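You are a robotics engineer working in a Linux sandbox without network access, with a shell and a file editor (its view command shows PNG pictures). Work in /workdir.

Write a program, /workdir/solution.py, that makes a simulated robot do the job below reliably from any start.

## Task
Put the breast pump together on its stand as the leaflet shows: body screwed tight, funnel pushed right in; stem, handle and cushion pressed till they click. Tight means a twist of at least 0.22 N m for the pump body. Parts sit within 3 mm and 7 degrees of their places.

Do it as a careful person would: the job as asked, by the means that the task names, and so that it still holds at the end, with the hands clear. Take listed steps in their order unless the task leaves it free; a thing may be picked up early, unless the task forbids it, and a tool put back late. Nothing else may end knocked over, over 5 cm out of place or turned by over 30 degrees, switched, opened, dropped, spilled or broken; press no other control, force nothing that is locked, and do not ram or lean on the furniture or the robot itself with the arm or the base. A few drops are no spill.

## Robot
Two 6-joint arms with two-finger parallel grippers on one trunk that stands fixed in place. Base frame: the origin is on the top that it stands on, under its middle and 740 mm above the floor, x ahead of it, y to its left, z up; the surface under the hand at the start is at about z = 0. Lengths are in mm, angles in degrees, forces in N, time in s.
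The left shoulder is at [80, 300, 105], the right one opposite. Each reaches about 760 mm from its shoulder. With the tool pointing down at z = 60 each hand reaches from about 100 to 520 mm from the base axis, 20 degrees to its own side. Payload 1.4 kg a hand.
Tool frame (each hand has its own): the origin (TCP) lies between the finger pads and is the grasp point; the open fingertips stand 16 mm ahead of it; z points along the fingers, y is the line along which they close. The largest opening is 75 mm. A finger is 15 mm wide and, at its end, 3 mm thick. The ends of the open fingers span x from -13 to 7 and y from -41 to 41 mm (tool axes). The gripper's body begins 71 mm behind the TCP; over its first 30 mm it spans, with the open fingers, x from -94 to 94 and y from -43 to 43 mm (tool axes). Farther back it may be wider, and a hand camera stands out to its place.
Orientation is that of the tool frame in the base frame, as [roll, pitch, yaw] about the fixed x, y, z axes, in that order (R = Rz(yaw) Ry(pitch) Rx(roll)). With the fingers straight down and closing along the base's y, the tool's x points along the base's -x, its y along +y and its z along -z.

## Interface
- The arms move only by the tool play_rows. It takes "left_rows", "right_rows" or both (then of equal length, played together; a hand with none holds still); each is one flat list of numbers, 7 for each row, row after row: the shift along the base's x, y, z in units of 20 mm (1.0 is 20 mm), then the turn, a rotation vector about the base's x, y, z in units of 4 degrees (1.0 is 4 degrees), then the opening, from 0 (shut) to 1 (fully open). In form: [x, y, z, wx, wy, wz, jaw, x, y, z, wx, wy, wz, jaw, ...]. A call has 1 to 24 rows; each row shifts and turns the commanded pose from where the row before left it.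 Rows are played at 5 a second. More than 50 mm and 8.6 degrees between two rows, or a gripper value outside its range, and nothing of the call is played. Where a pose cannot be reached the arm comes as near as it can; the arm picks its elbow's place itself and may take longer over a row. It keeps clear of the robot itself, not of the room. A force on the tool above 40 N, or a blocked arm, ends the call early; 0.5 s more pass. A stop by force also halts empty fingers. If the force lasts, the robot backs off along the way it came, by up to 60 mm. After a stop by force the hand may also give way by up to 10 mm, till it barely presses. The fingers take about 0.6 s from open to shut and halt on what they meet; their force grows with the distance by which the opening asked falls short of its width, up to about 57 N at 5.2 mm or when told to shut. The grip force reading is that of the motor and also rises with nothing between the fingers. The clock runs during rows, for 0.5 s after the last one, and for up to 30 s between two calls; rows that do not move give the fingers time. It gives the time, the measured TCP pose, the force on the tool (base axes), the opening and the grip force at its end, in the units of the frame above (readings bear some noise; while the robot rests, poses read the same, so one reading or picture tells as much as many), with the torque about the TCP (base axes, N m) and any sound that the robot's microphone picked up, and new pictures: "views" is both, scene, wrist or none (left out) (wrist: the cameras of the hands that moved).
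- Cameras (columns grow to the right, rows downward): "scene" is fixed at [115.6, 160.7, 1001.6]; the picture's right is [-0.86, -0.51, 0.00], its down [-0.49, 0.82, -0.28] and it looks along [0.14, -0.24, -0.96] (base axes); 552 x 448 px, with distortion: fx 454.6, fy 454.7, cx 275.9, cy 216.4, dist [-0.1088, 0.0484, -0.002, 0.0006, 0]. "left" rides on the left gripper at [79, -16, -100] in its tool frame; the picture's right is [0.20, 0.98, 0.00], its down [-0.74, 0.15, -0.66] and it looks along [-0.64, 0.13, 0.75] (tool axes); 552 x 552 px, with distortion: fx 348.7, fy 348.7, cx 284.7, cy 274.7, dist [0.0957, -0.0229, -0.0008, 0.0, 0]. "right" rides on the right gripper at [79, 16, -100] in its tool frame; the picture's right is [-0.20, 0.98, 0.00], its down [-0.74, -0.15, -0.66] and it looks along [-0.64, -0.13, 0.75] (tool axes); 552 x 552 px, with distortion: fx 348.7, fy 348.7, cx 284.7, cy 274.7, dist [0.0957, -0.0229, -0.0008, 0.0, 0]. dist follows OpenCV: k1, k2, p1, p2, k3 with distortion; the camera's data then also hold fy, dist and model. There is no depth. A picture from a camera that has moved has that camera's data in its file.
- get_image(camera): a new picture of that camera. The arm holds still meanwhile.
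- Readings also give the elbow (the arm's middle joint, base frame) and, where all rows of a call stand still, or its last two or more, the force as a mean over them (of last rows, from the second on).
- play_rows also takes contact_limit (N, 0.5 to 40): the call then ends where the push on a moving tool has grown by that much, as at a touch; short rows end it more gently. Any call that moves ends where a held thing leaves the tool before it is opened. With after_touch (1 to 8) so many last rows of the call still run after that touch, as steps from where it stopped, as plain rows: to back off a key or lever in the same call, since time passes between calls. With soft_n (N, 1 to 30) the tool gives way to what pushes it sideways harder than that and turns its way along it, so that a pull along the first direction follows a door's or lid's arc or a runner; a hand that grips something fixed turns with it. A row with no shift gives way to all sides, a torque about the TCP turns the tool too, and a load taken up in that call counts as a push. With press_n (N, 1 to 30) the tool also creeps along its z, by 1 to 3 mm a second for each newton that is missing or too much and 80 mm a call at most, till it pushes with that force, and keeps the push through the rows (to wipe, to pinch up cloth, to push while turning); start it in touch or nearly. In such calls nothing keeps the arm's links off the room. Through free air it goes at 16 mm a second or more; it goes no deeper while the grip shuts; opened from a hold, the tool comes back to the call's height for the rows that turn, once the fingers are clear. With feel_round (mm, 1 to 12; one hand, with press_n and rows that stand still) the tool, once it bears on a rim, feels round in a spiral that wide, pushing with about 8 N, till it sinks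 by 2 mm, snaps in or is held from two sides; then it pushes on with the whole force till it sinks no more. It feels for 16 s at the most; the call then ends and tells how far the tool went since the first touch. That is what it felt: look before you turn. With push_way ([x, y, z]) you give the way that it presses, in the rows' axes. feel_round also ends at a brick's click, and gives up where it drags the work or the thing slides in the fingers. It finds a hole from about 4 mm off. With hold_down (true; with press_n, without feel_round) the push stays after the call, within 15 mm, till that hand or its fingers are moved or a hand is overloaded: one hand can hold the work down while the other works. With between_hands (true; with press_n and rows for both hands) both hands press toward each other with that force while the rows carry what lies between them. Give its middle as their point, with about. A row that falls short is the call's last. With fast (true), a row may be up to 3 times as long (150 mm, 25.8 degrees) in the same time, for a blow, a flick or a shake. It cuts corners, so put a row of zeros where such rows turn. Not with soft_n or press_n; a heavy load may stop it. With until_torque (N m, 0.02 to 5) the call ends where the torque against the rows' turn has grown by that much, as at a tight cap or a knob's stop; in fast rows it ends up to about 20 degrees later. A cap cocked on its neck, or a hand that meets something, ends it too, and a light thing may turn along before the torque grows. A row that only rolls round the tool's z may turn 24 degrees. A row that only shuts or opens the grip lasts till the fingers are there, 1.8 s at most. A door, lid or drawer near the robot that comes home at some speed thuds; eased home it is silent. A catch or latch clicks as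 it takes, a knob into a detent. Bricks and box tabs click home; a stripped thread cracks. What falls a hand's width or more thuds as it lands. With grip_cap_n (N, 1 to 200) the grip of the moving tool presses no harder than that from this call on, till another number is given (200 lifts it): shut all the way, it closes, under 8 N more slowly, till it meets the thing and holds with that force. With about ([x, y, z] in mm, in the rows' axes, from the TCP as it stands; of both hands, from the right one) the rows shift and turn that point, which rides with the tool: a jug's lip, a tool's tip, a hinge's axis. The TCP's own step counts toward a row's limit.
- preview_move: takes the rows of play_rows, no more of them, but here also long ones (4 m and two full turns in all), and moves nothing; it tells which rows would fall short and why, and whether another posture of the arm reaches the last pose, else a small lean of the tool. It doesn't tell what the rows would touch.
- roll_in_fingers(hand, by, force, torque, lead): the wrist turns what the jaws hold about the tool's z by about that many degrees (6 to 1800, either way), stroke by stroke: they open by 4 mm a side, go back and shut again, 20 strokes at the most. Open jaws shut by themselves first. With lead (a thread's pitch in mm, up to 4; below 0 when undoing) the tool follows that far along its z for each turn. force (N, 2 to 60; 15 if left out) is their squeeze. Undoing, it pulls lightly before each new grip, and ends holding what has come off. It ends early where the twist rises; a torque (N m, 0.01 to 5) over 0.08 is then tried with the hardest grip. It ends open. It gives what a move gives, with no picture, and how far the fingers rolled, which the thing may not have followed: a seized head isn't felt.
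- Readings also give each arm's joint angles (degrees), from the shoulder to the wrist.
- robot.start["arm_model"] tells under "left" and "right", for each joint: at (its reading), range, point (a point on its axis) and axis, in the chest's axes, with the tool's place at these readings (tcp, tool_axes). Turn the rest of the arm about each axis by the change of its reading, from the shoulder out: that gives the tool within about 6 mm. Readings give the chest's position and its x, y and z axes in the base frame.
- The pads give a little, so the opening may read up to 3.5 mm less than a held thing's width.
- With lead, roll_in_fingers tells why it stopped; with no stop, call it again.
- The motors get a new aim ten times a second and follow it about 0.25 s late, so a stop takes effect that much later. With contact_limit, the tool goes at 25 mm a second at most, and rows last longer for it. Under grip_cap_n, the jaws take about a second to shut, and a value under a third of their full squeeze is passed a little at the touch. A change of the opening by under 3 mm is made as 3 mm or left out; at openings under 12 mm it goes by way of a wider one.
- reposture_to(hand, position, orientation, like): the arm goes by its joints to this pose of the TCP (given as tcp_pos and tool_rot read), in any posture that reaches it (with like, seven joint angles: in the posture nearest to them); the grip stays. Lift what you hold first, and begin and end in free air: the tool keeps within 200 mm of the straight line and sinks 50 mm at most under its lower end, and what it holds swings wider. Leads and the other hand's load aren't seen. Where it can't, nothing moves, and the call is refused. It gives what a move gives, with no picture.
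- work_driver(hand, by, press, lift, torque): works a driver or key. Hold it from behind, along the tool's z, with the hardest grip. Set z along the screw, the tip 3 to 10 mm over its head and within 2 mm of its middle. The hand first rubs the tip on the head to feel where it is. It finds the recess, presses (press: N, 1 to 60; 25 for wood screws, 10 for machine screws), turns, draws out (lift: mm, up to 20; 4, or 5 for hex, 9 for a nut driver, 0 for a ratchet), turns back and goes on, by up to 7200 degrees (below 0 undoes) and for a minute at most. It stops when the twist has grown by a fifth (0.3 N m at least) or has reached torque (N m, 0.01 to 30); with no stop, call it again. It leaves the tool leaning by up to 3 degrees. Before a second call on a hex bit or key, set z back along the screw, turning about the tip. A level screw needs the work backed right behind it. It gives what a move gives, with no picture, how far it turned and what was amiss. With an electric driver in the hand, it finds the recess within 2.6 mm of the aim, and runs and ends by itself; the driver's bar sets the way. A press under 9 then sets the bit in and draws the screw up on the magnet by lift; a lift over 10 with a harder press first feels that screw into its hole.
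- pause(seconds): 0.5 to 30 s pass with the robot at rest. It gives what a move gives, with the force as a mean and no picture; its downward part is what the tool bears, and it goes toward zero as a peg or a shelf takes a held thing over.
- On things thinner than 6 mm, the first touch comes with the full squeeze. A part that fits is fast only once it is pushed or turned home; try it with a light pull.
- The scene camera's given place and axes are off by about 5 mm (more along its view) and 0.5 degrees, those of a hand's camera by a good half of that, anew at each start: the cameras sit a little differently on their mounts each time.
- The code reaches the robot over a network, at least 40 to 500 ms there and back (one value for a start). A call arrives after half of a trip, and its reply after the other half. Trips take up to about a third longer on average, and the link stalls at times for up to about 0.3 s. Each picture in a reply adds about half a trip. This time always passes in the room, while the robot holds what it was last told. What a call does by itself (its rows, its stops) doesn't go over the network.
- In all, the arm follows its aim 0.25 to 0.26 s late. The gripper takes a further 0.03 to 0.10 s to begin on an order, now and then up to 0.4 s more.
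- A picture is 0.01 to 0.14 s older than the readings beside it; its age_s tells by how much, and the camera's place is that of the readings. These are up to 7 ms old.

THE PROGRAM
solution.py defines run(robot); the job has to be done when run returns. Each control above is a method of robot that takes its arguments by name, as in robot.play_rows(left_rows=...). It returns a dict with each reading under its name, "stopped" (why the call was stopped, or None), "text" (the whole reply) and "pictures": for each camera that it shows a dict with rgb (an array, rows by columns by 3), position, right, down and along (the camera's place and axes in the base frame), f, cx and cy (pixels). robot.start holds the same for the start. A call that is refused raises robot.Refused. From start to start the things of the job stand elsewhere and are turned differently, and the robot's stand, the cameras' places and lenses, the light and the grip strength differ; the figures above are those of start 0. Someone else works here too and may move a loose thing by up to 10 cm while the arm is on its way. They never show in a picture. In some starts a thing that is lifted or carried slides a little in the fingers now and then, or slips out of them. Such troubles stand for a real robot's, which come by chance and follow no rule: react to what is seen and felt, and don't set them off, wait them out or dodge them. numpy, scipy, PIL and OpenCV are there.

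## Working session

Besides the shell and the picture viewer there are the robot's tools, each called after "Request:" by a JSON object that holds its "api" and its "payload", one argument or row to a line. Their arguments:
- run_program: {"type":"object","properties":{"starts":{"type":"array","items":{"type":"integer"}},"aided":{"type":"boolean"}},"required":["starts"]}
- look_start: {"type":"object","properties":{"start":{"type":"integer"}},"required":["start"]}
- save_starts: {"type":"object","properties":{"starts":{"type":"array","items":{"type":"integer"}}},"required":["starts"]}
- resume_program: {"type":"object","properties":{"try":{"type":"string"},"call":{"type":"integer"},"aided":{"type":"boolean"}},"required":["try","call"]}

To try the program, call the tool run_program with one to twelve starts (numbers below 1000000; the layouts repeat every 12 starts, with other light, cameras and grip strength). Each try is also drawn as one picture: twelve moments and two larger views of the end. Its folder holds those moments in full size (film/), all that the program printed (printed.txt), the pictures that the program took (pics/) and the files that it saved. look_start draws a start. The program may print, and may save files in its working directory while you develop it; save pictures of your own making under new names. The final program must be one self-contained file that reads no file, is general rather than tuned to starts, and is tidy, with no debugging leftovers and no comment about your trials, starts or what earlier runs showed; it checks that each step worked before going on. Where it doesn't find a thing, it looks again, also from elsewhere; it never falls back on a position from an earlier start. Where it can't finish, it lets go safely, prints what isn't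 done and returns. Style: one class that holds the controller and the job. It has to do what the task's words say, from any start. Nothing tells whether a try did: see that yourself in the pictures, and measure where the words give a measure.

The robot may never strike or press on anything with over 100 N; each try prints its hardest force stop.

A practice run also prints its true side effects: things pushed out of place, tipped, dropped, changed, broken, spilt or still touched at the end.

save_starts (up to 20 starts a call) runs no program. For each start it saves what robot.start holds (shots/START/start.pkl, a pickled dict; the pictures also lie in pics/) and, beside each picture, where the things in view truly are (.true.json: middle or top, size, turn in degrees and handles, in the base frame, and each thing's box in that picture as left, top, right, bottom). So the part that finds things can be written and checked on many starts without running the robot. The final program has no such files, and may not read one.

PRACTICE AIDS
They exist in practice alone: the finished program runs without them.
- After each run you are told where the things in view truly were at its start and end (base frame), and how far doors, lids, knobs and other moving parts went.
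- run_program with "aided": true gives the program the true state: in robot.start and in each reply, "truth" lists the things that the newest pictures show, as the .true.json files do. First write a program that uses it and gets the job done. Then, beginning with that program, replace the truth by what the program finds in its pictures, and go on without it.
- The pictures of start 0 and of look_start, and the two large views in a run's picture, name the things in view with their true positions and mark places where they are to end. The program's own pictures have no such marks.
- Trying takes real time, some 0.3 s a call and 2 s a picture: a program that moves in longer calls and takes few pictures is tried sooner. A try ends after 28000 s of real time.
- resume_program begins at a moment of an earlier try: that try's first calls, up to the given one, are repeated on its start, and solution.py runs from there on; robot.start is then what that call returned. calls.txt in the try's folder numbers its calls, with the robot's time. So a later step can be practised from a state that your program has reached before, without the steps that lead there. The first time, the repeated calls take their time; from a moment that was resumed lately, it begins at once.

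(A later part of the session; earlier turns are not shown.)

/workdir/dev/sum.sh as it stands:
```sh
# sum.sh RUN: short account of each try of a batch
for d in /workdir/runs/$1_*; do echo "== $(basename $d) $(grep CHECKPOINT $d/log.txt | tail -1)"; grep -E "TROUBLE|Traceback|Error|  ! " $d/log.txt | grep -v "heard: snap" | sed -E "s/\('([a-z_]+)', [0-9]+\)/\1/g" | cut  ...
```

```bash
cd /workdir; sed -n 272,330p src/g_job.py; cat src/c_things.py
```

```text
        for goal in [part.depth - 8] * (part.depth - part.short > 15) + [part.short]:
            done = self.follow(hand, self.tool_for(hand, name, aim, np.linspace(height, goal, int((height - goal) / 2) + 2)[1:]))
            self.check_held(hand)
            if height > part.depth:
                self.jostle()
                self.watch(cameras, name)
            height = goal
            if not done or self.offset(name)[1] > goal + 3:
                self.move(hand, start, 4)
                self.jostle()
                return False
        return True

    def jostle(self, times=1):
        """Allows for the bottle having rocked in the stand, and the stand having crept."""
        self.loosen('stand', times * scatter((0, 0, 0, 0.7, 0.7, 0)))
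        if 'bottle' in self.seated:
            self.loosen('bottle', times * scatter((1, 1, 0, 0.4, 0.4, 0)))

    # ------------------------------------------------------------ pressing

    def bearing(self, hand, T, way, force):
        """Joint aims at which the tool stays on the line through T along way and pushes along it."""
        q = self.solve(hand, shift((self.where(hand) - T)[:3, 3] @ way * way) @ T)
        return q + self.arms[hand].trim + joint_give(hand, q, force * way)

    def press(self, hand, T, way, forces):
        """Pushes harder and harder, while the holder pushes back, till something is heard or gives way."""
        holder, held_at = self.holder, self.where(self.holder)
        for force in forces:
            paths = {hand: [self.bearing(hand, T, way, force)] * 2}
            if holder:
                q = self.solve(holder, shift(0.3 * force * brace(way)) @ held_at)
                paths[holder] = [q + self.arms[holder].trim + joint_give(holder, q, force * brace(way))] * 2
            if not self.play(paths) or self.heard or (self.where(hand) - T)[:3, 3] @ way > 12 + force / 3:
                break

    def ease_off(self, poses):
        """Takes the load off these hands, which end at the given poses."""
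        for _ in range(2):
            if self.play({hand: np.linspace(self.arms[hand].aim, self.solve(hand, T) + self.arms[hand].trim, 5)[1:]
                          for hand, T in poses.items()}):
                break

    def choose_hold(self, hand, way):
        """The best grip on the handle's cap for holding the pump against a push this way."""
        grips, T, force = GRIPS['handle'], self.where('handle'), FIRM_PUSH * brace(way)
        askew = angle_between((T @ grips.pose)[..., :3, 2], force)
        cost = self.rate_grips(hand, 'handle', T, grips, 30 * UP, np.isfinite(grips.cost) & (askew < 80), force, alone=False)
        return self.cheapest(hand, grips, cost + (askew / 30) ** 2)

    def press_home(self, hand, name, push, ahead):
        """Goes ahead and presses a part into its place; where that is sideways, the other hand holds the pump first."""
        way = -self.seat(name)[:3, 2]
        if way[2] > -0.9 and not self.holder:
            self.grasp('handle', self.choose_hold(OTHER[hand], way), 30)
            self.holder = OTHER[hand]
        if ahead > 1:
            self.move(hand, shift(ahead * way) @ self.where(hand), 2)
# ---------------------------------------------------------------- the things of the job

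PORT = rise(39.9) @ ry(-54.8)
TRAY_FLOOR = 4.0
THREAD, TWIST, TIGHT = 830, 20, 0.36
SCREW_PUSH, FIRM_PUSH = 10, 26


def cup(outer, inner, height):
    return unseen(lathe([(inner, TRAY_FLOOR), (outer, TRAY_FLOOR), (outer, height), (inner, height)], 30))


def tray(*fixtures):
    rims = [moved(box(depth - 3, depth, width - 12, 0, 11), rz(angle))
            for angle, depth, width in ((0, 100, 110), (90, 110, 100), (180, 100, 110), (270, 110, 100))]
    corners = [unseen(moved(box(-7, 7, 7, 0, 11), shift((x, y, 0)))) for x in (-92, 92) for y in (-102, 102)]
    return union(unseen(box(-97, 97, 107, 0, TRAY_FLOOR)), *rims, *corners,
                 *[moved(shape, shift((x, y, 0))) for x, y, shape in fixtures])


def above(shape, height):
    """The shape without its edges up to this height, which its shadow blurs."""
    return with_edges(shape, np.maximum(shape.a[:, 2], shape.b[:, 2]) > height)


SHAPES = {
    'stand': above(lathe([(0, 0), (46, 0), (46, 2.5), (44.5, 6.2), (31.6, 11.1), (29.2, 24), (26.4, 24), (26.4, 4.2), (0, 4.2)]), 1),
    'bottle': lathe([(0, 0), (21.5, 0), (25, 2.9), (25, 69.6), (23, 81), (15.9, 81.4), (15.9, 96), (13.4, 96), (13.4, 80), (0, 80)]),
    'valve': union(lathe([(0, 15), (9.2, 15), (12.9, 17.6), (12.9, 24.1), (16.5, 24.1), (16.5, 26.1), (8.1, 26.1),
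                          (8.1, 35.8), (6.9, 37), (3.9, 37), (3.9, 26.1), (0, 26.1)]),
                   unseen(lathe([(0, 0), (4.5, 0), (8.9, 15), (0, 15)]))),
    'body': union(lathe([(0, 16), (17.2, 16), (17.2, 0), (21.6, 0), (21.6, 13.4), (13.5, 28.6), (13.5, 63.9), (24.8, 76.1),
                         (24.8, 86.1), (21.6, 86.1), (21.6, 93), (20.6, 94), (17.2, 94), (17.2, 76.5), (0, 76.5)]),
                  moved(lathe([(0, 8.5), (14.7, 8.5), (14.7, 53.2), (11.8, 53.2), (11.8, 24), (0, 24)]), PORT),
                  box(20, 29.5, 5.5, 72.6, 85)),
    'diaphragm': lathe([(0, 0), (13.5, 0), (16.9, 4), (16.9, 16.5), (20.5, 16.5), (20.5, 18.5), (6.4, 18.5), (6.4, 28.8),
                        (5.3, 30), (0, 30)]),
    'stem': lathe([(0, 12), (6.7, 12), (6.7, 0), (9.5, 0), (9.5, 15.5), (4, 18.5), (4, 27.6), (6.1, 28.8), (6.1, 31.8),
                   (5.2, 33), (0, 33)]),
    'handle': union(lathe([(21.8, 0), (24.5, 0), (24.5, 10.7), (22.3, 16.6), (19.5, 19.8), (12.4, 21.8), (9.9, 21.8), (9.9, 19),
                           (21.8, 9)]),
                    bar((22.5, 12.1), (43.5, 5), 6.3, 9), bar((41.5, 7.9), (58.8, -22.4), 5.7, 9),
                    bar((58.8, -22.4), (65.9, -80.7), 5.7, 9)),
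    'funnel': lathe([(8.2, 0), (10.7, 0), (10.7, 25.5), (13.2, 25.5), (13.2, 47.6), (29.8, 67.1), (29.8, 70), (26.8, 70),
                     (10.6, 47.5), (10.6, 27.4), (8.2, 27.4)]),
    'cushion': lathe([(8, 0), (10, 0), (27.5, 21.1), (29.5, 21.1), (29.5, 27.4), (29.2, 29), (24.5, 29), (8, 3)]),
    'grey tray': tray((2, -51, cup(16, 12, 31)), (-34, 45, cup(7.2, 0, 18))),
    'blue tray': tray((-52, 5, cup(14.3, 11.5, 18.5)), (-2, 68, cup(7.7, 0, 106)), (50, -8, cup(7.2, 0, 16))),
    'leaflet': moved(union(prism([(-95, 1), (-92, 0), (60, 260), (57, 261)], 210),
                           unseen(prism([(-90, 0), (96, 0), (60, 255)], 200))), rz(90)),
}
SKINS = {name: skin(shape) for name, shape in SHAPES.items()}


def attitude(name, turned=EYE, yaws=(0,), tilt=1.0):
    """A way in which a thing may rest on the table, with the yaws that look different and how sure its pose is."""
    pose = rise(max(0, -apply(turned, SKINS[name])[:, 2].min())) @ turned
    return Record(pose=pose, yaws=np.array(yaws), odds=1 if turned is EYE else 0.92, spread=(tilt, tilt, 10, 15, 15, 1 + tilt / 4))


ROUND = range(0, 360, 20)
# For each thing, groups of attitudes, the likelier ones first.
ATTITUDES = {name: [[attitude(name)]] for name in SHAPES}
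ATTITUDES['leaflet'] = [[attitude('leaflet', yaws=range(-110, -69, 5))]]
ATTITUDES['body'] = [[attitude('body', yaws=ROUND)]]
ATTITUDES['handle'] = [[attitude('handle', yaws=ROUND)]]
ATTITUDES['valve'] = [[attitude('valve')] + [attitude('valve', ry(tilt), yaws=range(0, 360, 30), tilt=10) for tilt in (30, 62, 132)]]
ATTITUDES['cushion'].append([attitude('cushion', ry(tilt), yaws=ROUND, tilt=10) for tilt in (20, 47)])
TRAYS = {'grey tray': {'bottle': (60, 55, 4), 'body': (-34, 45, 4)},
         'blue tray': {'funnel': (-52, 5, 4), 'handle': (-2.5, 68, 86), 'cushion': (50, -8, 4), 'stem': (5, -72, 4)}}
ATTITUDES.update({name: [[attitude(name, yaws=range(0, 90, 5))]] for name in TRAYS})
ON_TRAY = scatter((0.5, 0.5, 4, 2, 2, 0.7))
TABLE = np.stack(np.meshgrid(np.arange(40, 600, 8), np.arange(-620, 640, 8), 0.0), -1).reshape(-1, 3)
FAR_SIDE = np.stack(np.meshgrid(np.arange(440, 720, 20), np.arange(-360, 420, 20), 0.0), -1).reshape(-1, 3)
LOOKOUTS = np.array([(x, y, 0.0) for x in (280, 130, 420) for y in (300, -280, 20, 520, -500)])
LEAST_MERIT = {'grey tray': 0.28, 'blue tray': 0.28, 'leaflet': 0.7, 'valve': 0.53}
TABLE_TINT = np.array([-0.05, -0.07], np.float32)
TINTS = {'stand': (0.15, 0.31), 'handle': (0.15, 0.31), 'valve': (0.09, -0.56), 'diaphragm': (-0.22, 0), 'cushion': (0.28, 0.04),
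         'blue tray': (-0.15, 0.12)}


def part(on, seat, depth, lift, bands, squeeze=200, floppy=False, keyed=False, snaps=False, push=0.0, short=0.0, proud=0.0):
    return Record(**locals())


# For each part, in the leaflet's order: what it goes on, its pose there, how deep it goes in, how far it is lifted at
# first, and the round bands it may be held by (radius, lowest height for the fingers, place on the pads, best lean of
# the tool, room beside the open fingers). A soft part bears only so much squeeze. A part is first set down short of
# its place, and then may need a push; a threaded one stands proud till it is turned.
PARTS = {
    'bottle': part('stand', rise(5), 19, 40, [(25, 45, 3, 30, 13)], squeeze=15),
    'valve': part('bottle', rise(71.9), 24, 20, [(8.1, 29, 10, 7, 5.5)], squeeze=10),
    'body': part('bottle', rise(84), 13, 35, [(24.8, 72, 7, 35, 13)], short=6, proud=6),
    'diaphragm': part('body', rise(77.8), 16.5, 20, [(6.4, 20, 10, 25, 13)], squeeze=10),
    'stem': part('diaphragm', rise(18), 12, 25, [(9.5, 3, 9, 25, 13)], snaps=True, push=34, short=1.5),
    'handle': part('body', rise(86.1), 12, 25, [(24.5, 1, 9, 25, 13)], keyed=True, snaps=True, push=34, short=1.5),
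    'funnel': part('body', PORT @ rise(27.8), 26, 20, [(29.8, 60, 8, 0, 13)], push=26, short=18),
    'cushion': part('funnel', rise(49.5), 13, 20, [(29.5, 19.5, 10, 0, 13)], squeeze=9, floppy=True, snaps=True, push=8, short=8),
}
SPINS = np.arange(0, 360, 10)
FORCES = (4, 4, 4, 8, 12, 16, 19, 22, 24, 26, 28, 30, 32, 34)


def grips_of(name, bands, leans=range(-42, 85, 7)):
    """Tool poses in a part's frame, a row for each band and lean and a column for each spin, with their costs."""
    rows = []
    for radius, lowest, pad, best, play in bands:
        middle = (np.interp(pad, FINGER[:, 0], FINGER[:, 1]) + np.interp(pad, FINGER[:, 0], FINGER[:, 2])) / 2
        opening = min(FULL_GAP, 2 * (radius + play))
        for lean in leans:
            T = aimed(0, lean) @ shift((-middle, 0, -pad))
            T = rz(SPINS) @ rise(lowest - apply(T, [(6.4, 0, 15.5), (-4.1, 0, 15.5), (-14.5, 0, 6.5)])[:, 2].min()) @ T
            room = np.full(len(SPINS), np.inf)
            for gap, height in [(2 * radius + 2, 0), (2 * radius + 2, -2)] + [(opening, h) for h in (0, 8, 16)]:
                balls = np.r_[hand_balls('left', gap), CAMERA_BALLS]
                d = distance(SHAPES[name].solids, apply(rise(height * (height > 0 or name == 'body')) @ T, balls[:, :3]).reshape(-1, 3))
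                room = np.minimum(room, (d.reshape(len(SPINS), -1) - balls[:, 3]).min(1))
            if room.max() > 0:
                rows.append((T, np.where(room > 0, ((lean - best) / 25) ** 2 if best is not None else 0, np.inf), [2 * radius], [opening]))
    poses, costs, widths, openings = (np.array(column) for column in zip(*rows))
    return Record(pose=poses, cost=costs, width=widths, opening=openings)


GRIPS = {name: grips_of(name, part.bands) for name, part in PARTS.items()}
SIDE_HOLD = grips_of('bottle', [(25, 62, 12, None, 13)], (-74, -70, -65, -60, 65, 70, 74))

# The valve between the fingertips at its flange, from any side.
FLANGE = rise(25)
PINCH_LEANS = np.arange(-175, 180, 5)[:, None]
PINCH = Record(pose=rz(SPINS) @ FLANGE @ aimed(0, PINCH_LEANS) @ shift((2, 0, -10)), width=33.0 + 0 * PINCH_LEANS,
               opening=46.0 + 0 * PINCH_LEANS)

# Half-open fingertips inside the cushion's cone, which centres them.
POKE_LEANS = np.arange(0, 43, 7)[:, None]
POKE = Record(pose=rz(SPINS) @ shift((-3.9, 0, 16)) @ aimed(0, POKE_LEANS) @ shift((-4.9, 0, -14.2)),
              cost=((POKE_LEANS - 14) / 25) ** 2, width=33.0 + 0 * POKE_LEANS, opening=33.0 + 0 * POKE_LEANS)
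NUDGES = shift([(0, 0, 0), (0, 0, 0), (1.2, 0, 0), (-1.2, 0, 0), (0, 1.2, 0), (0, -1.2, 0)])
TRIES = 5


def brace(way):
    """The force on the cap that balances a newton pushed into the port this way."""
    return way * (-0.68, -0.68, 0.6)
```

Request:
{"api": "run_program", "payload": {
  "starts": [68,69,70,71,72,73,74,75,76,77,78,79],
  "aided": true
}}

```text
start 68: the program ran to its end; ended at 1034 s after 583 calls; force stops 0; side effects: none; picture: runs/052_start68/film.png
truly, at the start (base frame, mm): pump stand middle [305.0, -36.0, 12.0], turned 102.0 degrees; milk collecting bottle middle [394.0, 177.0, 52.0], turned -95.0 degrees; duckbill valve middle [255.0, 197.0, 23.0], turned -141.0 degrees; pump diaphragm middle [316.0, -190.0, 15.0], turned 88.0 degrees; pump funnel middle [381.0, -298.0, 39.0], turned -101.0 degrees; pump body middle [394.0, 283.0, 51.0], turned -95.0 degrees; pull stem middle [294.0, -339.0, 21.0], turned -101.0 degrees; pump handle middle [429.0, -381.0, 56.0], turned -101.0 degrees; funnel cushion middle [348.0, -395.0, 19.0], turned -101.0 degrees; blue drying tray middle [366.0, -348.0, 53.0], turned -101.0 degrees; grey drying tray middle [345.0, 242.0, 16.0], turned -95.0 degrees; folded blue t-shirt middle [594.0, 344.0, 30.0], turned 91.0 degrees; folded grey t-shirt middle [598.0, 351.0, 10.0], turned 89.0 degrees; yellow whale t-shirt middle [604.0, -447.0, 33.0], its own corners (two of the hem, then the upper outer ends) [[692.0, -412.0, 13.0], [610.0, -407.0, 2.0], [527.0, -379.0, 4.0], [639.0, -539.0, 1.0]], the middle of its top edge [523.0, -485.0, 6.0], 21% lying open; breast pump leaflet middle [621.0, -84.0, 133.0], turned -86.0 degrees
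truly, at the end (base frame, mm): pump stand middle [305.0, -34.0, 12.0], turned 101.0 degrees; milk collecting bottle middle [305.0, -34.0, 53.0], turned -152.0 degrees; pump diaphragm middle [305.0, -34.0, 182.0], turned 113.0 degrees; pump funnel middle [380.0, -298.0, 39.0], turned -101.0 degrees; pump body middle [299.0, -42.0, 136.0], turned 55.0 degrees; pull stem middle [305.0, -34.0, 201.0], turned -42.0 degrees; pump handle middle [375.0, -490.0, 45.0], turned 82.0 degrees; funnel cushion middle [348.0, -395.0, 19.0], turned -101.0 degrees; blue drying tray middle [365.0, -348.0, 53.0], turned -101.0 degrees; grey drying tray middle [345.0, 242.0, 16.0], turned -95.0 degrees; folded blue t-shirt middle [594.0, 344.0, 30.0], turned 91.0 degrees; folded grey t-shirt middle [598.0, 351.0, 10.0], turned 89.0 degrees; yellow whale t-shirt middle [604.0, -447.0, 33.0], its own corners (two of the hem, then the upper outer ends) [[692.0, -412.0, 13.0], [610.0, -407.0, 2.0], [527.0, -379.0, 4.0], [639.0, -539.0, 1.0]], the middle of its top edge [523.0, -485.0, 6.0], 21% lying open
trouble: the handle has got away
trouble: the handle is not where it was
trouble: the handle is not where it was
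trouble: the handle is nowhere to be seen
trouble: the handle is not where it was
Stopped, since the handle is not where it was. Not done: handle in place, funnel in place, cushion in place, pump upright

start 69: the program ran to its end; ended at 947 s after 514 calls; force stops 0; side effects: none; picture: runs/052_start69/film.png
truly, at the start (base frame, mm): pump stand middle [313.0, -48.0, 12.0], turned 99.0 degrees; milk collecting bottle middle [351.0, 212.0, 52.0], turned -93.0 degrees; duckbill valve middle [239.0, 199.0, 23.0], turned -120.0 degrees; pump diaphragm middle [162.0, -169.0, 15.0], turned -110.0 degrees; pump funnel middle [313.0, -217.0, 39.0], turned -91.0 degrees; pump body middle [346.0, 318.0, 51.0], turned -93.0 degrees; pull stem middle [235.0, -273.0, 21.0], turned -91.0 degrees; pump handle middle [375.0, -290.0, 56.0], turned -91.0 degrees; funnel cushion middle [299.0, -319.0, 19.0], turned -91.0 degrees; grey drying tray middle [299.0, 275.0, 16.0], turned -93.0 degrees; blue drying tray middle [307.0, -269.0, 53.0], turned -91.0 degrees; folded blue t-shirt middle [544.0, 394.0, 30.0], turned 91.0 degrees; folded grey t-shirt middle [548.0, 401.0, 10.0], turned 89.0 degrees; yellow whale t-shirt middle [554.0, -397.0, 33.0], its own corners (two of the hem, then the upper outer ends) [[642.0, -362.0, 13.0], [560.0, -357.0, 2.0], [477.0, -329.0, 4.0], [589.0, -489.0, 1.0]], the middle of its top edge [473.0, -435.0, 6.0], 21% lying open; breast pump leaflet middle [579.0, -39.0, 133.0], turned -93.0 degrees
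truly, at the end (base frame, mm): pump stand middle [311.0, -46.0, 12.0], turned 97.0 degrees; milk collecting bottle middle [311.0, -45.0, 53.0], turned 173.0 degrees; pump funnel middle [281.0, -88.0, 164.0], turned -67.0 degrees; pump body middle [305.0, -54.0, 136.0], turned 55.0 degrees; pull stem middle [311.0, -45.0, 202.0], turned -70.0 degrees; pump handle middle [323.0, -27.0, 145.0], turned 55.0 degrees; funnel cushion middle [267.0, -109.0, 180.0], turned -56.0 degrees; grey drying tray middle [299.0, 275.0, 16.0], turned -93.0 degrees; blue drying tray middle [309.0, -270.0, 53.0], turned -91.0 degrees; folded blue t-shirt middle [544.0, 394.0, 30.0], turned 91.0 degrees; yellow whale t-shirt middle [554.0, -397.0, 33.0], its own corners (two of the hem, then the upper outer ends) [[642.0, -362.0, 13.0], [560.0, -357.0, 2.0], [477.0, -329.0, 4.0], [589.0, -489.0, 1.0]], the middle of its top edge [473.0, -435.0, 6.0], 21% lying open; folded grey t-shirt middle [548.0, 401.0, 10.0], turned 89.0 degrees

start 70: the program ran to its end; ended at 754 s after 522 calls; force stops 0; side effects: none; picture: runs/052_start70/film.png
truly, at the start (base frame, mm): pump stand middle [397.0, 180.0, 12.0], turned 132.0 degrees; milk collecting bottle middle [394.0, 379.0, 52.0], turned -91.0 degrees; duckbill valve middle [311.0, 335.0, 17.0], turned 177.0 degrees; pump diaphragm middle [206.0, -13.0, 15.0], turned 102.0 degrees; pump funnel middle [355.0, -68.0, 39.0], turned -90.0 degrees; pump body middle [386.0, 485.0, 51.0], turned -91.0 degrees; pull stem middle [278.0, -125.0, 21.0], turned -90.0 degrees; pump handle middle [418.0, -140.0, 56.0], turned -90.0 degrees; funnel cushion middle [342.0, -170.0, 19.0], turned -90.0 degrees; grey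 drying tray middle [340.0, 440.0, 16.0], turned -91.0 degrees; blue drying tray middle [350.0, -120.0, 53.0], turned -90.0 degrees; yellow whale t-shirt middle [604.0, -247.0, 33.0], its own corners (two of the hem, then the upper outer ends) [[692.0, -212.0, 13.0], [610.0, -207.0, 2.0], [527.0, -179.0, 4.0], [639.0, -339.0, 1.0]], the middle of its top edge [523.0, -285.0, 6.0], 21% lying open; breast pump leaflet middle [636.0, 131.0, 133.0], turned -88.0 degrees; folded blue t-shirt middle [594.0, 544.0, 30.0], turned 91.0 degrees; folded grey t-shirt middle [598.0, 551.0, 10.0], turned 89.0 degrees
truly, at the end (base frame, mm): pump stand middle [398.0, 182.0, 12.0], turned 131.0 degrees; milk collecting bottle middle [398.0, 183.0, 53.0], turned 165.0 degrees; pump funnel middle [378.0, 134.0, 164.0], turned -54.0 degrees; pump body middle [394.0, 173.0, 136.0], turned 68.0 degrees; pull stem middle [398.0, 183.0, 202.0], turned -32.0 degrees; pump handle middle [406.0, 203.0, 145.0], turned 68.0 degrees; funnel cushion middle [369.0, 111.0, 180.0], turned -42.0 degrees; grey drying tray middle [340.0, 440.0, 16.0], turned -91.0 degrees; blue drying tray middle [351.0, -120.0, 53.0], turned -90.0 degrees; yellow whale t-shirt middle [604.0, -247.0, 33.0], its own corners (two of the hem, then the upper outer ends) [[692.0, -212.0, 13.0], [610.0, -207.0, 2.0], [527.0, -179.0, 4.0], [639.0, -339.0, 1.0]], the middle of its top edge [523.0, -285.0, 6.0], 21% lying open

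start 71: the program ran to its end; ended at 807 s after 524 calls; force stops 0; side effects: none; picture: runs/052_start71/film.png
truly, at the start (base frame, mm): pump stand middle [415.0, 212.0, 12.0], turned 157.0 degrees; milk collecting bottle middle [405.0, 380.0, 52.0], turned -90.0 degrees; duckbill valve middle [299.0, 247.0, 19.0], turned -48.0 degrees; pump diaphragm middle [218.0, -12.0, 15.0], turned -143.0 degrees; pump funnel middle [359.0, -121.0, 39.0], turned -82.0 degrees; pump body middle [395.0, 485.0, 51.0], turned -90.0 degrees; pull stem middle [291.0, -188.0, 21.0], turned -82.0 degrees; pump handle middle [431.0, -184.0, 56.0], turned -82.0 degrees; funnel cushion middle [360.0, -224.0, 19.0], turned -82.0 degrees; blue drying tray middle [361.0, -173.0, 53.0], turned -82.0 degrees; grey drying tray middle [350.0, 440.0, 16.0], turned -90.0 degrees; yellow whale t-shirt middle [604.0, -247.0, 33.0], its own corners (two of the hem, then the upper outer ends) [[692.0, -212.0, 13.0], [610.0, -207.0, 2.0], [527.0, -179.0, 4.0], [639.0, -339.0, 1.0]], the middle of its top edge [523.0, -285.0, 6.0], 21% lying open; breast pump leaflet middle [622.0, 123.0, 133.0], turned -94.0 degrees; folded blue t-shirt middle [594.0, 544.0, 30.0], turned 91.0 degrees; folded grey t-shirt middle [598.0, 551.0, 10.0], turned 89.0 degrees
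truly, at the end (base frame, mm): pump stand middle [416.0, 216.0, 12.0], turned 157.0 degrees; milk collecting bottle middle [416.0, 217.0, 53.0], turned 157.0 degrees; pump funnel middle [397.0, 167.0, 164.0], turned -33.0 degrees; pump body middle [412.0, 207.0, 136.0], turned 69.0 degrees; pull stem middle [416.0, 217.0, 202.0], turned -26.0 degrees; pump handle middle [423.0, 237.0, 145.0], turned 70.0 degrees; funnel cushion middle [389.0, 144.0, 180.0], turned -29.0 degrees; grey drying tray middle [350.0, 440.0, 16.0], turned -90.0 degrees; blue drying tray middle [362.0, -174.0, 53.0], turned -82.0 degrees; yellow whale t-shirt middle [604.0, -247.0, 33.0], its own corners (two of the hem, then the upper outer ends) [[692.0, -212.0, 13.0], [610.0, -207.0, 2.0], [527.0, -179.0, 4.0], [639.0, -339.0, 1.0]], the middle of its top edge [523.0, -285.0, 6.0], 21% lying open

start 72: the program ran to its end; ended at 809 s after 521 calls; force stops 0; side effects: none; picture: runs/052_start72/film.png
truly, at the start (base frame, mm): pump stand middle [407.0, -47.0, 12.0], turned -99.0 degrees; milk collecting bottle middle [405.0, 180.0, 52.0], turned -90.0 degrees; duckbill valve middle [316.0, 194.0, 23.0], turned -164.0 degrees; pump diaphragm middle [294.0, -163.0, 15.0], turned -10.0 degrees; pump funnel middle [354.0, -282.0, 39.0], turned -91.0 degrees; pump body middle [395.0, 285.0, 51.0], turned -90.0 degrees; pull stem middle [276.0, -338.0, 21.0], turned -91.0 degrees; pump handle middle [415.0, -355.0, 56.0], turned -91.0 degrees; funnel cushion middle [339.0, -384.0, 19.0], turned -91.0 degrees; blue drying tray middle [348.0, -334.0, 53.0], turned -91.0 degrees; grey drying tray middle [350.0, 240.0, 16.0], turned -90.0 degrees; folded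 blue t-shirt middle [594.0, 344.0, 30.0], turned 91.0 degrees; folded grey t-shirt middle [598.0, 351.0, 10.0], turned 89.0 degrees; yellow whale t-shirt middle [604.0, -447.0, 33.0], its own corners (two of the hem, then the upper outer ends) [[692.0, -412.0, 13.0], [610.0, -407.0, 2.0], [527.0, -379.0, 4.0], [639.0, -539.0, 1.0]], the middle of its top edge [523.0, -485.0, 6.0], 21% lying open; breast pump leaflet middle [621.0, 5.0, 133.0], turned -87.0 degrees
truly, at the end (base frame, mm): pump stand middle [405.0, -45.0, 12.0], turned -99.0 degrees; milk collecting bottle middle [405.0, -45.0, 53.0], turned 101.0 degrees; pump funnel middle [382.0, -92.0, 164.0], turned -39.0 degrees; pump body middle [401.0, -54.0, 136.0], turned 64.0 degrees; pull stem middle [405.0, -45.0, 202.0], turned -38.0 degrees; pump handle middle [415.0, -25.0, 145.0], turned 64.0 degrees; funnel cushion middle [372.0, -115.0, 180.0], turned -27.0 degrees; blue drying tray middle [349.0, -335.0, 53.0], turned -91.0 degrees; grey drying tray middle [350.0, 240.0, 16.0], turned -90.0 degrees; folded blue t-shirt middle [594.0, 344.0, 30.0], turned 91.0 degrees; folded grey t-shirt middle [598.0, 351.0, 10.0], turned 89.0 degrees; yellow whale t-shirt middle [604.0, -447.0, 33.0], its own corners (two of the hem, then the upper outer ends) [[692.0, -412.0, 13.0], [610.0, -407.0, 2.0], [527.0, -379.0, 4.0], [639.0, -539.0, 1.0]], the middle of its top edge [523.0, -485.0, 6.0], 21% lying open

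start 73: the program ran to its end; ended at 517 s after 270 calls; force stops 0; side effects: none; picture: runs/052_start73/film.png
truly, at the start (base frame, mm): pump stand middle [341.0, -38.0, 12.0], turned 69.0 degrees; milk collecting bottle middle [404.0, 177.0, 52.0], turned -92.0 degrees; duckbill valve middle [335.0, 228.0, 23.0], turned 166.0 degrees; pump diaphragm middle [244.0, -186.0, 15.0], turned 170.0 degrees; pump funnel middle [356.0, -290.0, 39.0], turned -91.0 degrees; pump body middle [397.0, 283.0, 51.0], turned -92.0 degrees; pull stem middle [278.0, -345.0, 21.0], turned -91.0 degrees; pump handle middle [417.0, -363.0, 56.0], turned -91.0 degrees; funnel cushion middle [341.0, -391.0, 19.0], turned -91.0 degrees; blue drying tray middle [350.0, -341.0, 53.0], turned -91.0 degrees; grey drying tray middle [351.0, 238.0, 16.0], turned -92.0 degrees; folded blue t-shirt middle [594.0, 344.0, 30.0], turned 91.0 degrees; folded grey t-shirt middle [598.0, 351.0, 10.0], turned 89.0 degrees; yellow whale t-shirt middle [604.0, -447.0, 33.0], its own corners (two of the hem, then the upper outer ends) [[692.0, -412.0, 13.0], [610.0, -407.0, 2.0], [527.0, -379.0, 4.0], [639.0, -539.0, 1.0]], the middle of its top edge [523.0, -485.0, 6.0], 21% lying open; breast pump leaflet middle [616.0, -56.0, 133.0], turned -93.0 degrees
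truly, at the end (base frame, mm): pump stand middle [262.0, -80.0, 12.0], turned 66.0 degrees; milk collecting bottle middle [263.0, -80.0, 53.0], turned 147.0 degrees; pump diaphragm middle [244.0, -186.0, 15.0], turned 170.0 degrees; pump funnel middle [356.0, -290.0, 39.0], turned -91.0 degrees; pump body middle [258.0, -89.0, 136.0], turned 63.0 degrees; pull stem middle [278.0, -345.0, 21.0], turned -91.0 degrees; pump handle middle [417.0, -363.0, 56.0], turned -91.0 degrees; funnel cushion middle [341.0, -391.0, 19.0], turned -91.0 degrees; grey drying tray middle [351.0, 239.0, 16.0], turned -92.0 degrees; folded blue t-shirt middle [594.0, 344.0, 30.0], turned 91.0 degrees; folded grey t-shirt middle [598.0, 351.0, 10.0], turned 89.0 degrees; blue drying tray middle [350.0, -341.0, 53.0], turned -91.0 degrees
trouble: the stand is not where it was
trouble: the right arm was stopped on its way
trouble: no free way for the right arm
trouble: the right arm was stopped on its way
trouble: the right arm was stopped on its way
trouble: the right arm was stopped on its way
trouble: the right arm was stopped on its way
trouble: the right arm was stopped on its way
trouble: the right arm was stopped on its way
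trouble: the right arm was stopped on its way
Stopped, since the right arm was stopped on its way. Not done: body tight, port turned to the hands, diaphragm in place, stem in place, handle in place, funnel in place, cushion in place, pump upright
trouble: the right arm was stopped on its way
trouble: the right arm was stopped on its way

start 74: the program ran to its end; ended at 757 s after 498 calls; force stops 0; side effects: none; picture: runs/052_start74/film.png
truly, at the start (base frame, mm): pump stand middle [357.0, -36.0, 12.0], turned 11.0 degrees; milk collecting bottle middle [342.0, 235.0, 52.0], turned -93.0 degrees; duckbill valve middle [254.0, 161.0, 19.0], turned 124.0 degrees; pump diaphragm middle [222.0, -118.0, 15.0], turned 139.0 degrees; pump funnel middle [320.0, -228.0, 39.0], turned -91.0 degrees; pump body middle [337.0, 341.0, 51.0], turned -93.0 degrees; pull stem middle [242.0, -284.0, 21.0], turned -91.0 degrees; pump handle middle [382.0, -301.0, 56.0], turned -91.0 degrees; funnel cushion middle [306.0, -330.0, 19.0], turned -91.0 degrees; blue drying tray middle [314.0, -280.0, 53.0], turned -91.0 degrees; grey drying tray middle [290.0, 298.0, 16.0], turned -93.0 degrees; folded blue t-shirt middle [544.0, 394.0, 30.0], turned 91.0 degrees; yellow whale t-shirt middle [554.0, -397.0, 33.0], its own corners (two of the hem, then the upper outer ends) [[642.0, -362.0, 13.0], [560.0, -357.0, 2.0], [477.0, -329.0, 4.0], [589.0, -489.0, 1.0]], the middle of its top edge [473.0, -435.0, 6.0], 21% lying open; folded grey t-shirt middle [548.0, 401.0, 10.0], turned 89.0 degrees; breast pump leaflet middle [583.0, -30.0, 133.0], turned -87.0 degrees
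truly, at the end (base frame, mm): pump stand middle [357.0, -33.0, 12.0], turned 11.0 degrees; milk collecting bottle middle [357.0, -33.0, 53.0], turned 165.0 degrees; pump funnel middle [323.0, -73.0, 164.0], turned -71.0 degrees; pump body middle [351.0, -41.0, 136.0], turned 49.0 degrees; pull stem middle [357.0, -33.0, 202.0], turned -33.0 degrees; pump handle middle [371.0, -16.0, 145.0], turned 51.0 degrees; funnel cushion middle [307.0, -92.0, 180.0], turned -28.0 degrees; grey drying tray middle [290.0, 298.0, 16.0], turned -93.0 degrees; blue drying tray middle [315.0, -281.0, 53.0], turned -91.0 degrees; folded blue t-shirt middle [544.0, 394.0, 30.0], turned 91.0 degrees; yellow whale t-shirt middle [554.0, -397.0, 33.0], its own corners (two of the hem, then the upper outer ends) [[642.0, -362.0, 13.0], [560.0, -357.0, 2.0], [477.0, -329.0, 4.0], [589.0, -489.0, 1.0]], the middle of its top edge [473.0, -435.0, 6.0], 21% lying open; folded grey t-shirt middle [548.0, 401.0, 10.0], turned 89.0 degrees
trouble: the valve is not where it was

start 75: the program ran to its end; ended at 788 s after 535 calls; force stops 0; side effects: none; picture: runs/052_start75/film.png
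truly, at the start (base frame, mm): pump stand middle [223.0, -57.0, 12.0], turned -46.0 degrees; milk collecting bottle middle [305.0, 180.0, 52.0], turned -90.0 degrees; duckbill valve middle [126.0, 105.0, 19.0], turned -170.0 degrees; pump diaphragm middle [234.0, -170.0, 15.0], turned -67.0 degrees; pump body middle [295.0, 285.0, 51.0], turned -90.0 degrees; pull stem middle [189.0, -387.0, 21.0], turned -80.0 degrees; pump handle middle [329.0, -379.0, 56.0], turned -80.0 degrees; funnel cushion middle [259.0, -421.0, 19.0], turned -80.0 degrees; folded blue t-shirt middle [494.0, 344.0, 30.0], turned 91.0 degrees; folded grey t-shirt middle [498.0, 351.0, 10.0], turned 89.0 degrees; blue drying tray middle [259.0, -370.0, 53.0], turned -80.0 degrees; grey drying tray middle [250.0, 240.0, 16.0], turned -90.0 degrees; yellow whale t-shirt middle [504.0, -447.0, 33.0], its own corners (two of the hem, then the upper outer ends) [[592.0, -412.0, 13.0], [510.0, -407.0, 2.0], [427.0, -379.0, 4.0], [539.0, -539.0, 1.0]], the middle of its top edge [423.0, -485.0, 6.0], 21% lying open; breast pump leaflet middle [527.0, -29.0, 133.0], turned -85.0 degrees
truly, at the end (base frame, mm): pump stand middle [222.0, -56.0, 12.0], turned -47.0 degrees; milk collecting bottle middle [222.0, -56.0, 53.0], turned 147.0 degrees; pump funnel middle [206.0, -106.0, 164.0], turned -37.0 degrees; pump body middle [219.0, -66.0, 136.0], turned 72.0 degrees; pull stem middle [223.0, -56.0, 202.0], turned 34.0 degrees; pump handle middle [229.0, -35.0, 145.0], turned 73.0 degrees; funnel cushion middle [198.0, -129.0, 180.0], turned -10.0 degrees; blue drying tray middle [260.0, -372.0, 53.0], turned -80.0 degrees; grey drying tray middle [250.0, 240.0, 16.0], turned -90.0 degrees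; folded blue t-shirt middle [494.0, 344.0, 30.0], turned 91.0 degrees; folded grey t-shirt middle [498.0, 351.0, 10.0], turned 89.0 degrees; yellow whale t-shirt middle [504.0, -447.0, 33.0], its own corners (two of the hem, then the upper outer ends) [[592.0, -412.0, 13.0], [510.0, -407.0, 2.0], [427.0, -379.0, 4.0], [539.0, -539.0, 1.0]], the middle of its top edge [423.0, -485.0, 6.0], 21% lying open

start 76: the program ran to its end; ended at 887 s after 539 calls; force stops 0; side effects: none; picture: runs/052_start76/film.png
truly, at the start (base frame, mm): pump stand middle [298.0, 152.0, 12.0], turned -156.0 degrees; milk collecting bottle middle [344.0, 362.0, 52.0], turned -95.0 degrees; duckbill valve middle [219.0, 373.0, 23.0], turned 88.0 degrees; pump diaphragm middle [160.0, 18.0, 15.0], turned -94.0 degrees; pump funnel middle [317.0, -90.0, 39.0], turned -95.0 degrees; pump body middle [342.0, 468.0, 51.0], turned -95.0 degrees; pull stem middle [236.0, -141.0, 21.0], turned -95.0 degrees; pump handle middle [374.0, -167.0, 56.0], turned -95.0 degrees; funnel cushion middle [296.0, -191.0, 19.0], turned -95.0 degrees; yellow whale t-shirt middle [554.0, -247.0, 33.0], its own corners (two of the hem, then the upper outer ends) [[642.0, -212.0, 13.0], [560.0, -207.0, 2.0], [477.0, -179.0, 4.0], [589.0, -339.0, 1.0]], the middle of its top edge [473.0, -285.0, 6.0], 21% lying open; grey drying tray middle [294.0, 427.0, 16.0], turned -95.0 degrees; blue drying tray middle [308.0, -142.0, 53.0], turned -95.0 degrees; breast pump leaflet middle [566.0, 153.0, 133.0], turned -95.0 degrees; folded blue t-shirt middle [544.0, 544.0, 30.0], turned 91.0 degrees; folded grey t-shirt middle [548.0, 551.0, 10.0], turned 89.0 degrees
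truly, at the end (base frame, mm): pump stand middle [299.0, 154.0, 12.0], turned -157.0 degrees; milk collecting bottle middle [299.0, 155.0, 53.0], turned 161.0 degrees; pump funnel middle [277.0, 107.0, 164.0], turned -60.0 degrees; pump body middle [295.0, 145.0, 136.0], turned 66.0 degrees; pull stem middle [299.0, 155.0, 202.0], turned -54.0 degrees; pump handle middle [308.0, 175.0, 145.0], turned 67.0 degrees; funnel cushion middle [267.0, 84.0, 180.0], turned -27.0 degrees; grey drying tray middle [294.0, 427.0, 16.0], turned -95.0 degrees; blue drying tray middle [309.0, -141.0, 53.0], turned -94.0 degrees; yellow whale t-shirt middle [554.0, -247.0, 33.0], its own corners (two of the hem, then the upper outer ends) [[642.0, -212.0, 13.0], [560.0, -207.0, 2.0], [477.0, -179.0, 4.0], [589.0, -339.0, 1.0]], the middle of its top edge [473.0, -285.0, 6.0], 21% lying open; breast pump leaflet middle [566.0, 153.0, 133.0], turned -95.0 degrees; folded blue t-shirt middle [544.0, 544.0, 30.0], turned 91.0 degrees; folded grey t-shirt middle [548.0, 551.0, 10.0], turned 89.0 degrees
trouble: the cushion has got away

start 77: the program ran to its end; ended at 1206 s after 673 calls; force stops 0; side effects: none; picture: runs/052_start77/film.png
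truly, at the start (base frame, mm): pump stand middle [390.0, -48.0, 12.0], turned -74.0 degrees; milk collecting bottle middle [405.0, 180.0, 52.0], turned -90.0 degrees; duckbill valve middle [291.0, 150.0, 23.0], turned 12.0 degrees; pump diaphragm middle [314.0, -174.0, 15.0], turned -55.0 degrees; pump funnel middle [357.0, -300.0, 39.0], turned -84.0 degrees; pump body middle [395.0, 285.0, 51.0], turned -90.0 degrees; pull stem middle [286.0, -364.0, 21.0], turned -84.0 degrees; pump handle middle [427.0, -365.0, 56.0], turned -84.0 degrees; funnel cushion middle [354.0, -403.0, 19.0], turned -84.0 degrees; blue drying tray middle [357.0, -352.0, 53.0], turned -84.0 degrees; grey drying tray middle [350.0, 240.0, 16.0], turned -90.0 degrees; folded blue t-shirt middle [594.0, 344.0, 30.0], turned 91.0 degrees; folded grey t-shirt middle [598.0, 351.0, 10.0], turned 89.0 degrees; yellow whale t-shirt middle [604.0, -447.0, 33.0], its own corners (two of the hem, then the upper outer ends) [[692.0, -412.0, 13.0], [610.0, -407.0, 2.0], [527.0, -379.0, 4.0], [639.0, -539.0, 1.0]], the middle of its top edge [523.0, -485.0, 6.0], 21% lying open; breast pump leaflet middle [607.0, -82.0, 133.0], turned -90.0 degrees
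truly, at the end (base frame, mm): pump stand middle [391.0, -44.0, 12.0], turned -76.0 degrees; milk collecting bottle middle [391.0, -44.0, 53.0], turned 109.0 degrees; pump funnel middle [357.0, -84.0, 164.0], turned -53.0 degrees; pump body middle [384.0, -52.0, 136.0], turned 50.0 degrees; pull stem middle [391.0, -44.0, 202.0], turned -50.0 degrees; pump handle middle [405.0, -27.0, 145.0], turned 48.0 degrees; funnel cushion middle [338.0, -107.0, 178.0], turned -39.0 degrees; blue drying tray middle [358.0, -354.0, 53.0], turned -84.0 degrees; grey drying tray middle [350.0, 240.0, 16.0], turned -90.0 degrees; folded blue t-shirt middle [594.0, 344.0, 30.0], turned 91.0 degrees; folded grey t-shirt middle [598.0, 351.0, 10.0], turned 89.0 degrees; yellow whale t-shirt middle [604.0, -447.0, 33.0], its own corners (two of the hem, then the upper outer ends) [[692.0, -412.0, 13.0], [610.0, -407.0, 2.0], [527.0, -379.0, 4.0], [639.0, -539.0, 1.0]], the middle of its top edge [523.0, -485.0, 6.0], 21% lying open
trouble: the bottle is not where it was
trouble: the cushion is not home
trouble: the cushion is not home
trouble: the cushion is not home
trouble: the cushion is not home
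trouble: the cushion is not home
Stopped, since the cushion is not home. Not done: cushion in place, pump upright

start 78: the program ran to its end; ended at 911 s after 512 calls; force stops 0; side effects: none; picture: runs/052_start78/film.png
truly, at the start (base frame, mm): pump stand middle [307.0, 202.0, 12.0], turned -31.0 degrees; milk collecting bottle middle [305.0, 430.0, 52.0], turned -90.0 degrees; duckbill valve middle [102.0, 475.0, 19.0], turned -125.0 degrees; pump diaphragm middle [111.0, 12.0, 15.0], turned -24.0 degrees; pump funnel middle [268.0, -32.0, 39.0], turned -87.0 degrees; pump body middle [295.0, 535.0, 51.0], turned -90.0 degrees; pull stem middle [193.0, -93.0, 21.0], turned -87.0 degrees; pump handle middle [334.0, -101.0, 56.0], turned -87.0 degrees; funnel cushion middle [259.0, -135.0, 19.0], turned -87.0 degrees; breast pump leaflet middle [538.0, 221.0, 133.0], turned -91.0 degrees; yellow whale t-shirt middle [504.0, -197.0, 33.0], its own corners (two of the hem, then the upper outer ends) [[592.0, -162.0, 13.0], [510.0, -157.0, 2.0], [427.0, -129.0, 4.0], [539.0, -289.0, 1.0]], the middle of its top edge [423.0, -235.0, 6.0], 21% lying open; blue drying tray middle [265.0, -85.0, 53.0], turned -87.0 degrees; grey drying tray middle [250.0, 490.0, 16.0], turned -90.0 degrees; folded blue t-shirt middle [494.0, 594.0, 30.0], turned 91.0 degrees; folded grey t-shirt middle [498.0, 601.0, 10.0], turned 89.0 degrees
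truly, at the end (base frame, mm): pump stand middle [307.0, 202.0, 12.0], turned -31.0 degrees; milk collecting bottle middle [307.0, 201.0, 53.0], turned 14.0 degrees; pump funnel middle [283.0, 248.0, 164.0], turned 13.0 degrees; pump body middle [302.0, 211.0, 136.0], turned -62.0 degrees; pull stem middle [308.0, 202.0, 202.0], turned -41.0 degrees; pump handle middle [318.0, 182.0, 145.0], turned -61.0 degrees; funnel cushion middle [271.0, 270.0, 180.0], turned 18.0 degrees; grey drying tray middle [250.0, 490.0, 16.0], turned -90.0 degrees; blue drying tray middle [266.0, -84.0, 53.0], turned -87.0 degrees; breast pump leaflet middle [538.0, 221.0, 133.0], turned -91.0 degrees; yellow whale t-shirt middle [504.0, -197.0, 33.0], its own corners (two of the hem, then the upper outer ends) [[592.0, -162.0, 13.0], [510.0, -157.0, 2.0], [427.0, -129.0, 4.0], [539.0, -289.0, 1.0]], the middle of its top edge [423.0, -235.0, 6.0], 21% lying open; folded blue t-shirt middle [494.0, 594.0, 30.0], turned 91.0 degrees; folded grey t-shirt middle [498.0, 601.0, 10.0], turned 89.0 degrees

start 79: the program ran to its end; ended at 722 s after 609 calls; force stops 0; side effects: none; picture: runs/052_start79/film.png
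truly, at the start (base frame, mm): pump stand middle [265.0, 183.0, 12.0], turned 89.0 degrees; milk collecting bottle middle [305.0, 380.0, 52.0], turned -90.0 degrees; duckbill valve middle [240.0, 286.0, 19.0], turned 160.0 degrees; pump diaphragm middle [149.0, 33.0, 15.0], turned 55.0 degrees; pump funnel middle [260.0, -105.0, 39.0], turned -91.0 degrees; pump body middle [295.0, 485.0, 51.0], turned -90.0 degrees; pull stem middle [181.0, -160.0, 21.0], turned -91.0 degrees; pump handle middle [321.0, -178.0, 56.0], turned -91.0 degrees; funnel cushion middle [244.0, -207.0, 19.0], turned -91.0 degrees; breast pump leaflet middle [523.0, 211.0, 133.0], turned -92.0 degrees; yellow whale t-shirt middle [504.0, -247.0, 33.0], its own corners (two of the hem, then the upper outer ends) [[592.0, -212.0, 13.0], [510.0, -207.0, 2.0], [427.0, -179.0, 4.0], [539.0, -339.0, 1.0]], the middle of its top edge [423.0, -285.0, 6.0], 21% lying open; blue drying tray middle [253.0, -157.0, 53.0], turned -91.0 degrees; grey drying tray middle [250.0, 440.0, 16.0], turned -90.0 degrees; folded blue t-shirt middle [494.0, 544.0, 30.0], turned 91.0 degrees; folded grey t-shirt middle [498.0, 551.0, 10.0], turned 89.0 degrees
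truly, at the end (base frame, mm): duckbill valve middle [299.0, 303.0, 13.0], turned 174.0 degrees; pump funnel middle [260.0, -105.0, 39.0], turned -91.0 degrees; pump body middle [295.0, 485.0, 51.0], turned -90.0 degrees; pull stem middle [181.0, -160.0, 21.0], turned -91.0 degrees; pump handle middle [321.0, -178.0, 56.0], turned -91.0 degrees; funnel cushion middle [244.0, -207.0, 19.0], turned -91.0 degrees; grey drying tray middle [250.0, 440.0, 16.0], turned -90.0 degrees; blue drying tray middle [253.0, -157.0, 53.0], turned -91.0 degrees; yellow whale t-shirt middle [504.0, -247.0, 33.0], its own corners (two of the hem, then the upper outer ends) [[592.0, -212.0, 13.0], [510.0, -207.0, 2.0], [427.0, -179.0, 4.0], [539.0, -339.0, 1.0]], the middle of its top edge [423.0, -285.0, 6.0], 21% lying open; breast pump leaflet middle [523.0, 211.0, 133.0], turned -92.0 degrees; folded blue t-shirt middle [494.0, 544.0, 30.0], turned 91.0 degrees; folded grey t-shirt middle [498.0, 551.0, 10.0], turned 89.0 degrees
trouble: the valve is not where it was
trouble: the valve does not go in
trouble: the valve does not go in
trouble: the valve does not go in
trouble: the valve does not go in
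Stopped, since the valve does not go in. Not done: valve in place, body in place, body tight, port turned to the hands, diaphragm in place, stem in place, handle in place, funnel in place, cushion in place, pump upright
```

```bash
cd /workdir; sh dev/sum.sh 052
```

```text
== 052_start68 [328] CHECKPOINT mount stem cpu 42
[343]   ! play_rows stopped in row 4 (right hand): the held thing left the tool; the commanded pose is now the measured one ['stopped in row 4 (right hand): the held thin
[343] TROUBLE the handle has got away [mount, put_in, insert, travel, play, check_held, lose]
[375] TROUBLE the handle is not where it was [mount, put_in, pick, examine, miss]
[441] TROUBLE the handle is not where it was [mount, put_in, pick, examine, miss]
[516] TROUBLE the handle is nowhere to be seen [glance, survey]
[582] TROUBLE the handle is not where it was [mount, put_in, pick, examine, miss]
F12 twist 0.40 at 3.0 
== 052_start69 [513] CHECKPOINT straighten cpu 58
F12 F16 F8 twist 0.40 at 19.0 
== 052_start70 [521] CHECKPOINT straighten cpu 57
F12 F16 F16 twist 0.39 at 9.0 
== 052_start71 [523] CHECKPOINT straighten cpu 61
F16 F19 F16 twist 0.36 at 14.0 
== 052_start72 [520] CHECKPOINT straighten cpu 62
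F8 F19 F19 twist 0.37 at 18.0 
== 052_start73 [120] CHECKPOINT mount body cpu 22
[26] TROUBLE the stand is not where it was [mount, put_in, insert, miss]
[257]   ! play_rows None ['right hand out of reach, approached as far as the arm can: row 13 (row 13: joint 4 at its end (1 is at the shoulder); short by 17.0 mm and 5.0 
[257] TROUBLE the right arm was stopped on its way [screw, straighten, inspect, go_to_see, travel]
[257] TROUBLE no free way for the right arm [withdraw, rest, travel, route]
[259]   ! play_rows None ['right hand out of reach, approached as far as the arm can: row 3 (row 3: joint 4 at its end (1 is at the shoulder); short by 6.0 mm and 4.0 deg
[259] TROUBLE the right arm was stopped on its way [screw, tighten, grasp, travel]
[260]   ! play_rows None ['right hand out of reach, approached as far as the arm can: row 3 (row 3: joint 4 at its end (1 is at the shoulder); short by 12.0 mm and 7.0 de
[260] TROUBLE the right arm was stopped on its way [withdraw, rest, travel]
[262]   ! play_rows None ['right hand out of reach, approached as far as the arm can: row 2 (row 2: joint 4 at its end (1 is at the shoulder); short by 16.0 mm and 7.0 de
[262] TROUBLE the right arm was stopped on its way [screw, tighten, rest, travel]
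[263]   ! play_rows None ['right hand out of reach, approached as far as the arm can: row 1 (row 1: joint 4 at its end (1 is at the shoulder); short by 10.0 mm and 4.0 de
[263] TROUBLE the right arm was stopped on its way [withdraw, rest, travel]
[265]   ! play_rows None ['right hand out of reach, approached as far as the arm can: row 1 (row 1: joint 4 at its end (1 is at the shoulder); short by 15.0 mm and 5.0 de
[265] TROUBLE the right arm was stopped on its way [screw, tighten, rest, travel]
[266]   ! play_rows None ['right hand out of reach, approached as far as the arm can: row 1 (row 1: joint 4 at its end (1 is at the shoulder); short by 16.0 mm and 6.0 de
[266] TROUBLE the right arm was stopped on its way [withdraw, rest, travel]
[268]   ! play_rows None ['right hand out of reach, approached as far as the arm can: row 1 (row 1: joint 4 at its end (1 is at the shoulder); short by 18.0 mm and 6.0 de
[268] TROUBLE the right arm was stopped on its way [screw, tighten, rest, travel]
[269]   ! play_rows None ['right hand out of reach, approached as far as the arm can: row 1 (row 1: joint 4 at its end (1 is at the shoulder); short by 19.0 mm and 6.0 de
[269] TROUBLE the right arm was stopped on its way [rest, travel]
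[270]   ! play_rows None ['right hand out of reach, approached as far as the arm can: row 1 (row 1: joint 4 at its end (1 is at the shoulder); short by 18.0 mm and 6.0 de
[270] TROUBLE the right arm was stopped on its way [rest, travel]
twist 0.39 at 4.0 
== 052_start74 [497] CHECKPOINT straighten cpu 68
[36] TROUBLE the valve is not where it was [mount, put_in, pick, examine, miss]
[220]   ! play_rows None ['the left forearm leant on something, up to 7 N']
F12 F16 F12 twist 0.39 at 6.0 
== 052_start75 [534] CHECKPOINT straighten cpu 70
F22 F16 F16 twist 0.40 at 8.0 
== 052_start76 [538] CHECKPOINT straighten cpu 63
[456]   ! play_rows None ['heard: thud']
[457] TROUBLE the cushion has got away [mount, put_in, let_go, lose]
F8 F12 F26 twist 0.37 at 17.0 
== 052_start77 [424] CHECKPOINT mount funnel cpu 57
[4] TROUBLE the bottle is not where it was [mount, put_in, pick, examine, miss]
[498] TROUBLE the cushion is not home [mount]
[544] TROUBLE the cushion is not home [mount]
[589] TROUBLE the cushion is not home [mount]
[632] TROUBLE the cushion is not home [mount]
[671] TROUBLE the cushion is not home [mount]
F12 F16 twist 0.39 at 4.0 
== 052_start78 [511] CHECKPOINT straighten cpu 62
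F12 F19 F16 twist 0.38 at 4.0 
== 052_start79 [43] CHECKPOINT mount bottle cpu 15
[50] TROUBLE the valve is not where it was [mount, put_in, pick, take_up, grasp, miss]
[186] TROUBLE the valve does not go in [mount, put_in, insert]
[321] TROUBLE the valve does not go in [mount, put_in, insert]
[456] TROUBLE the valve does not go in [mount, put_in, insert]
[592] TROUBLE the valve does not go in [mount, put_in, insert]
```

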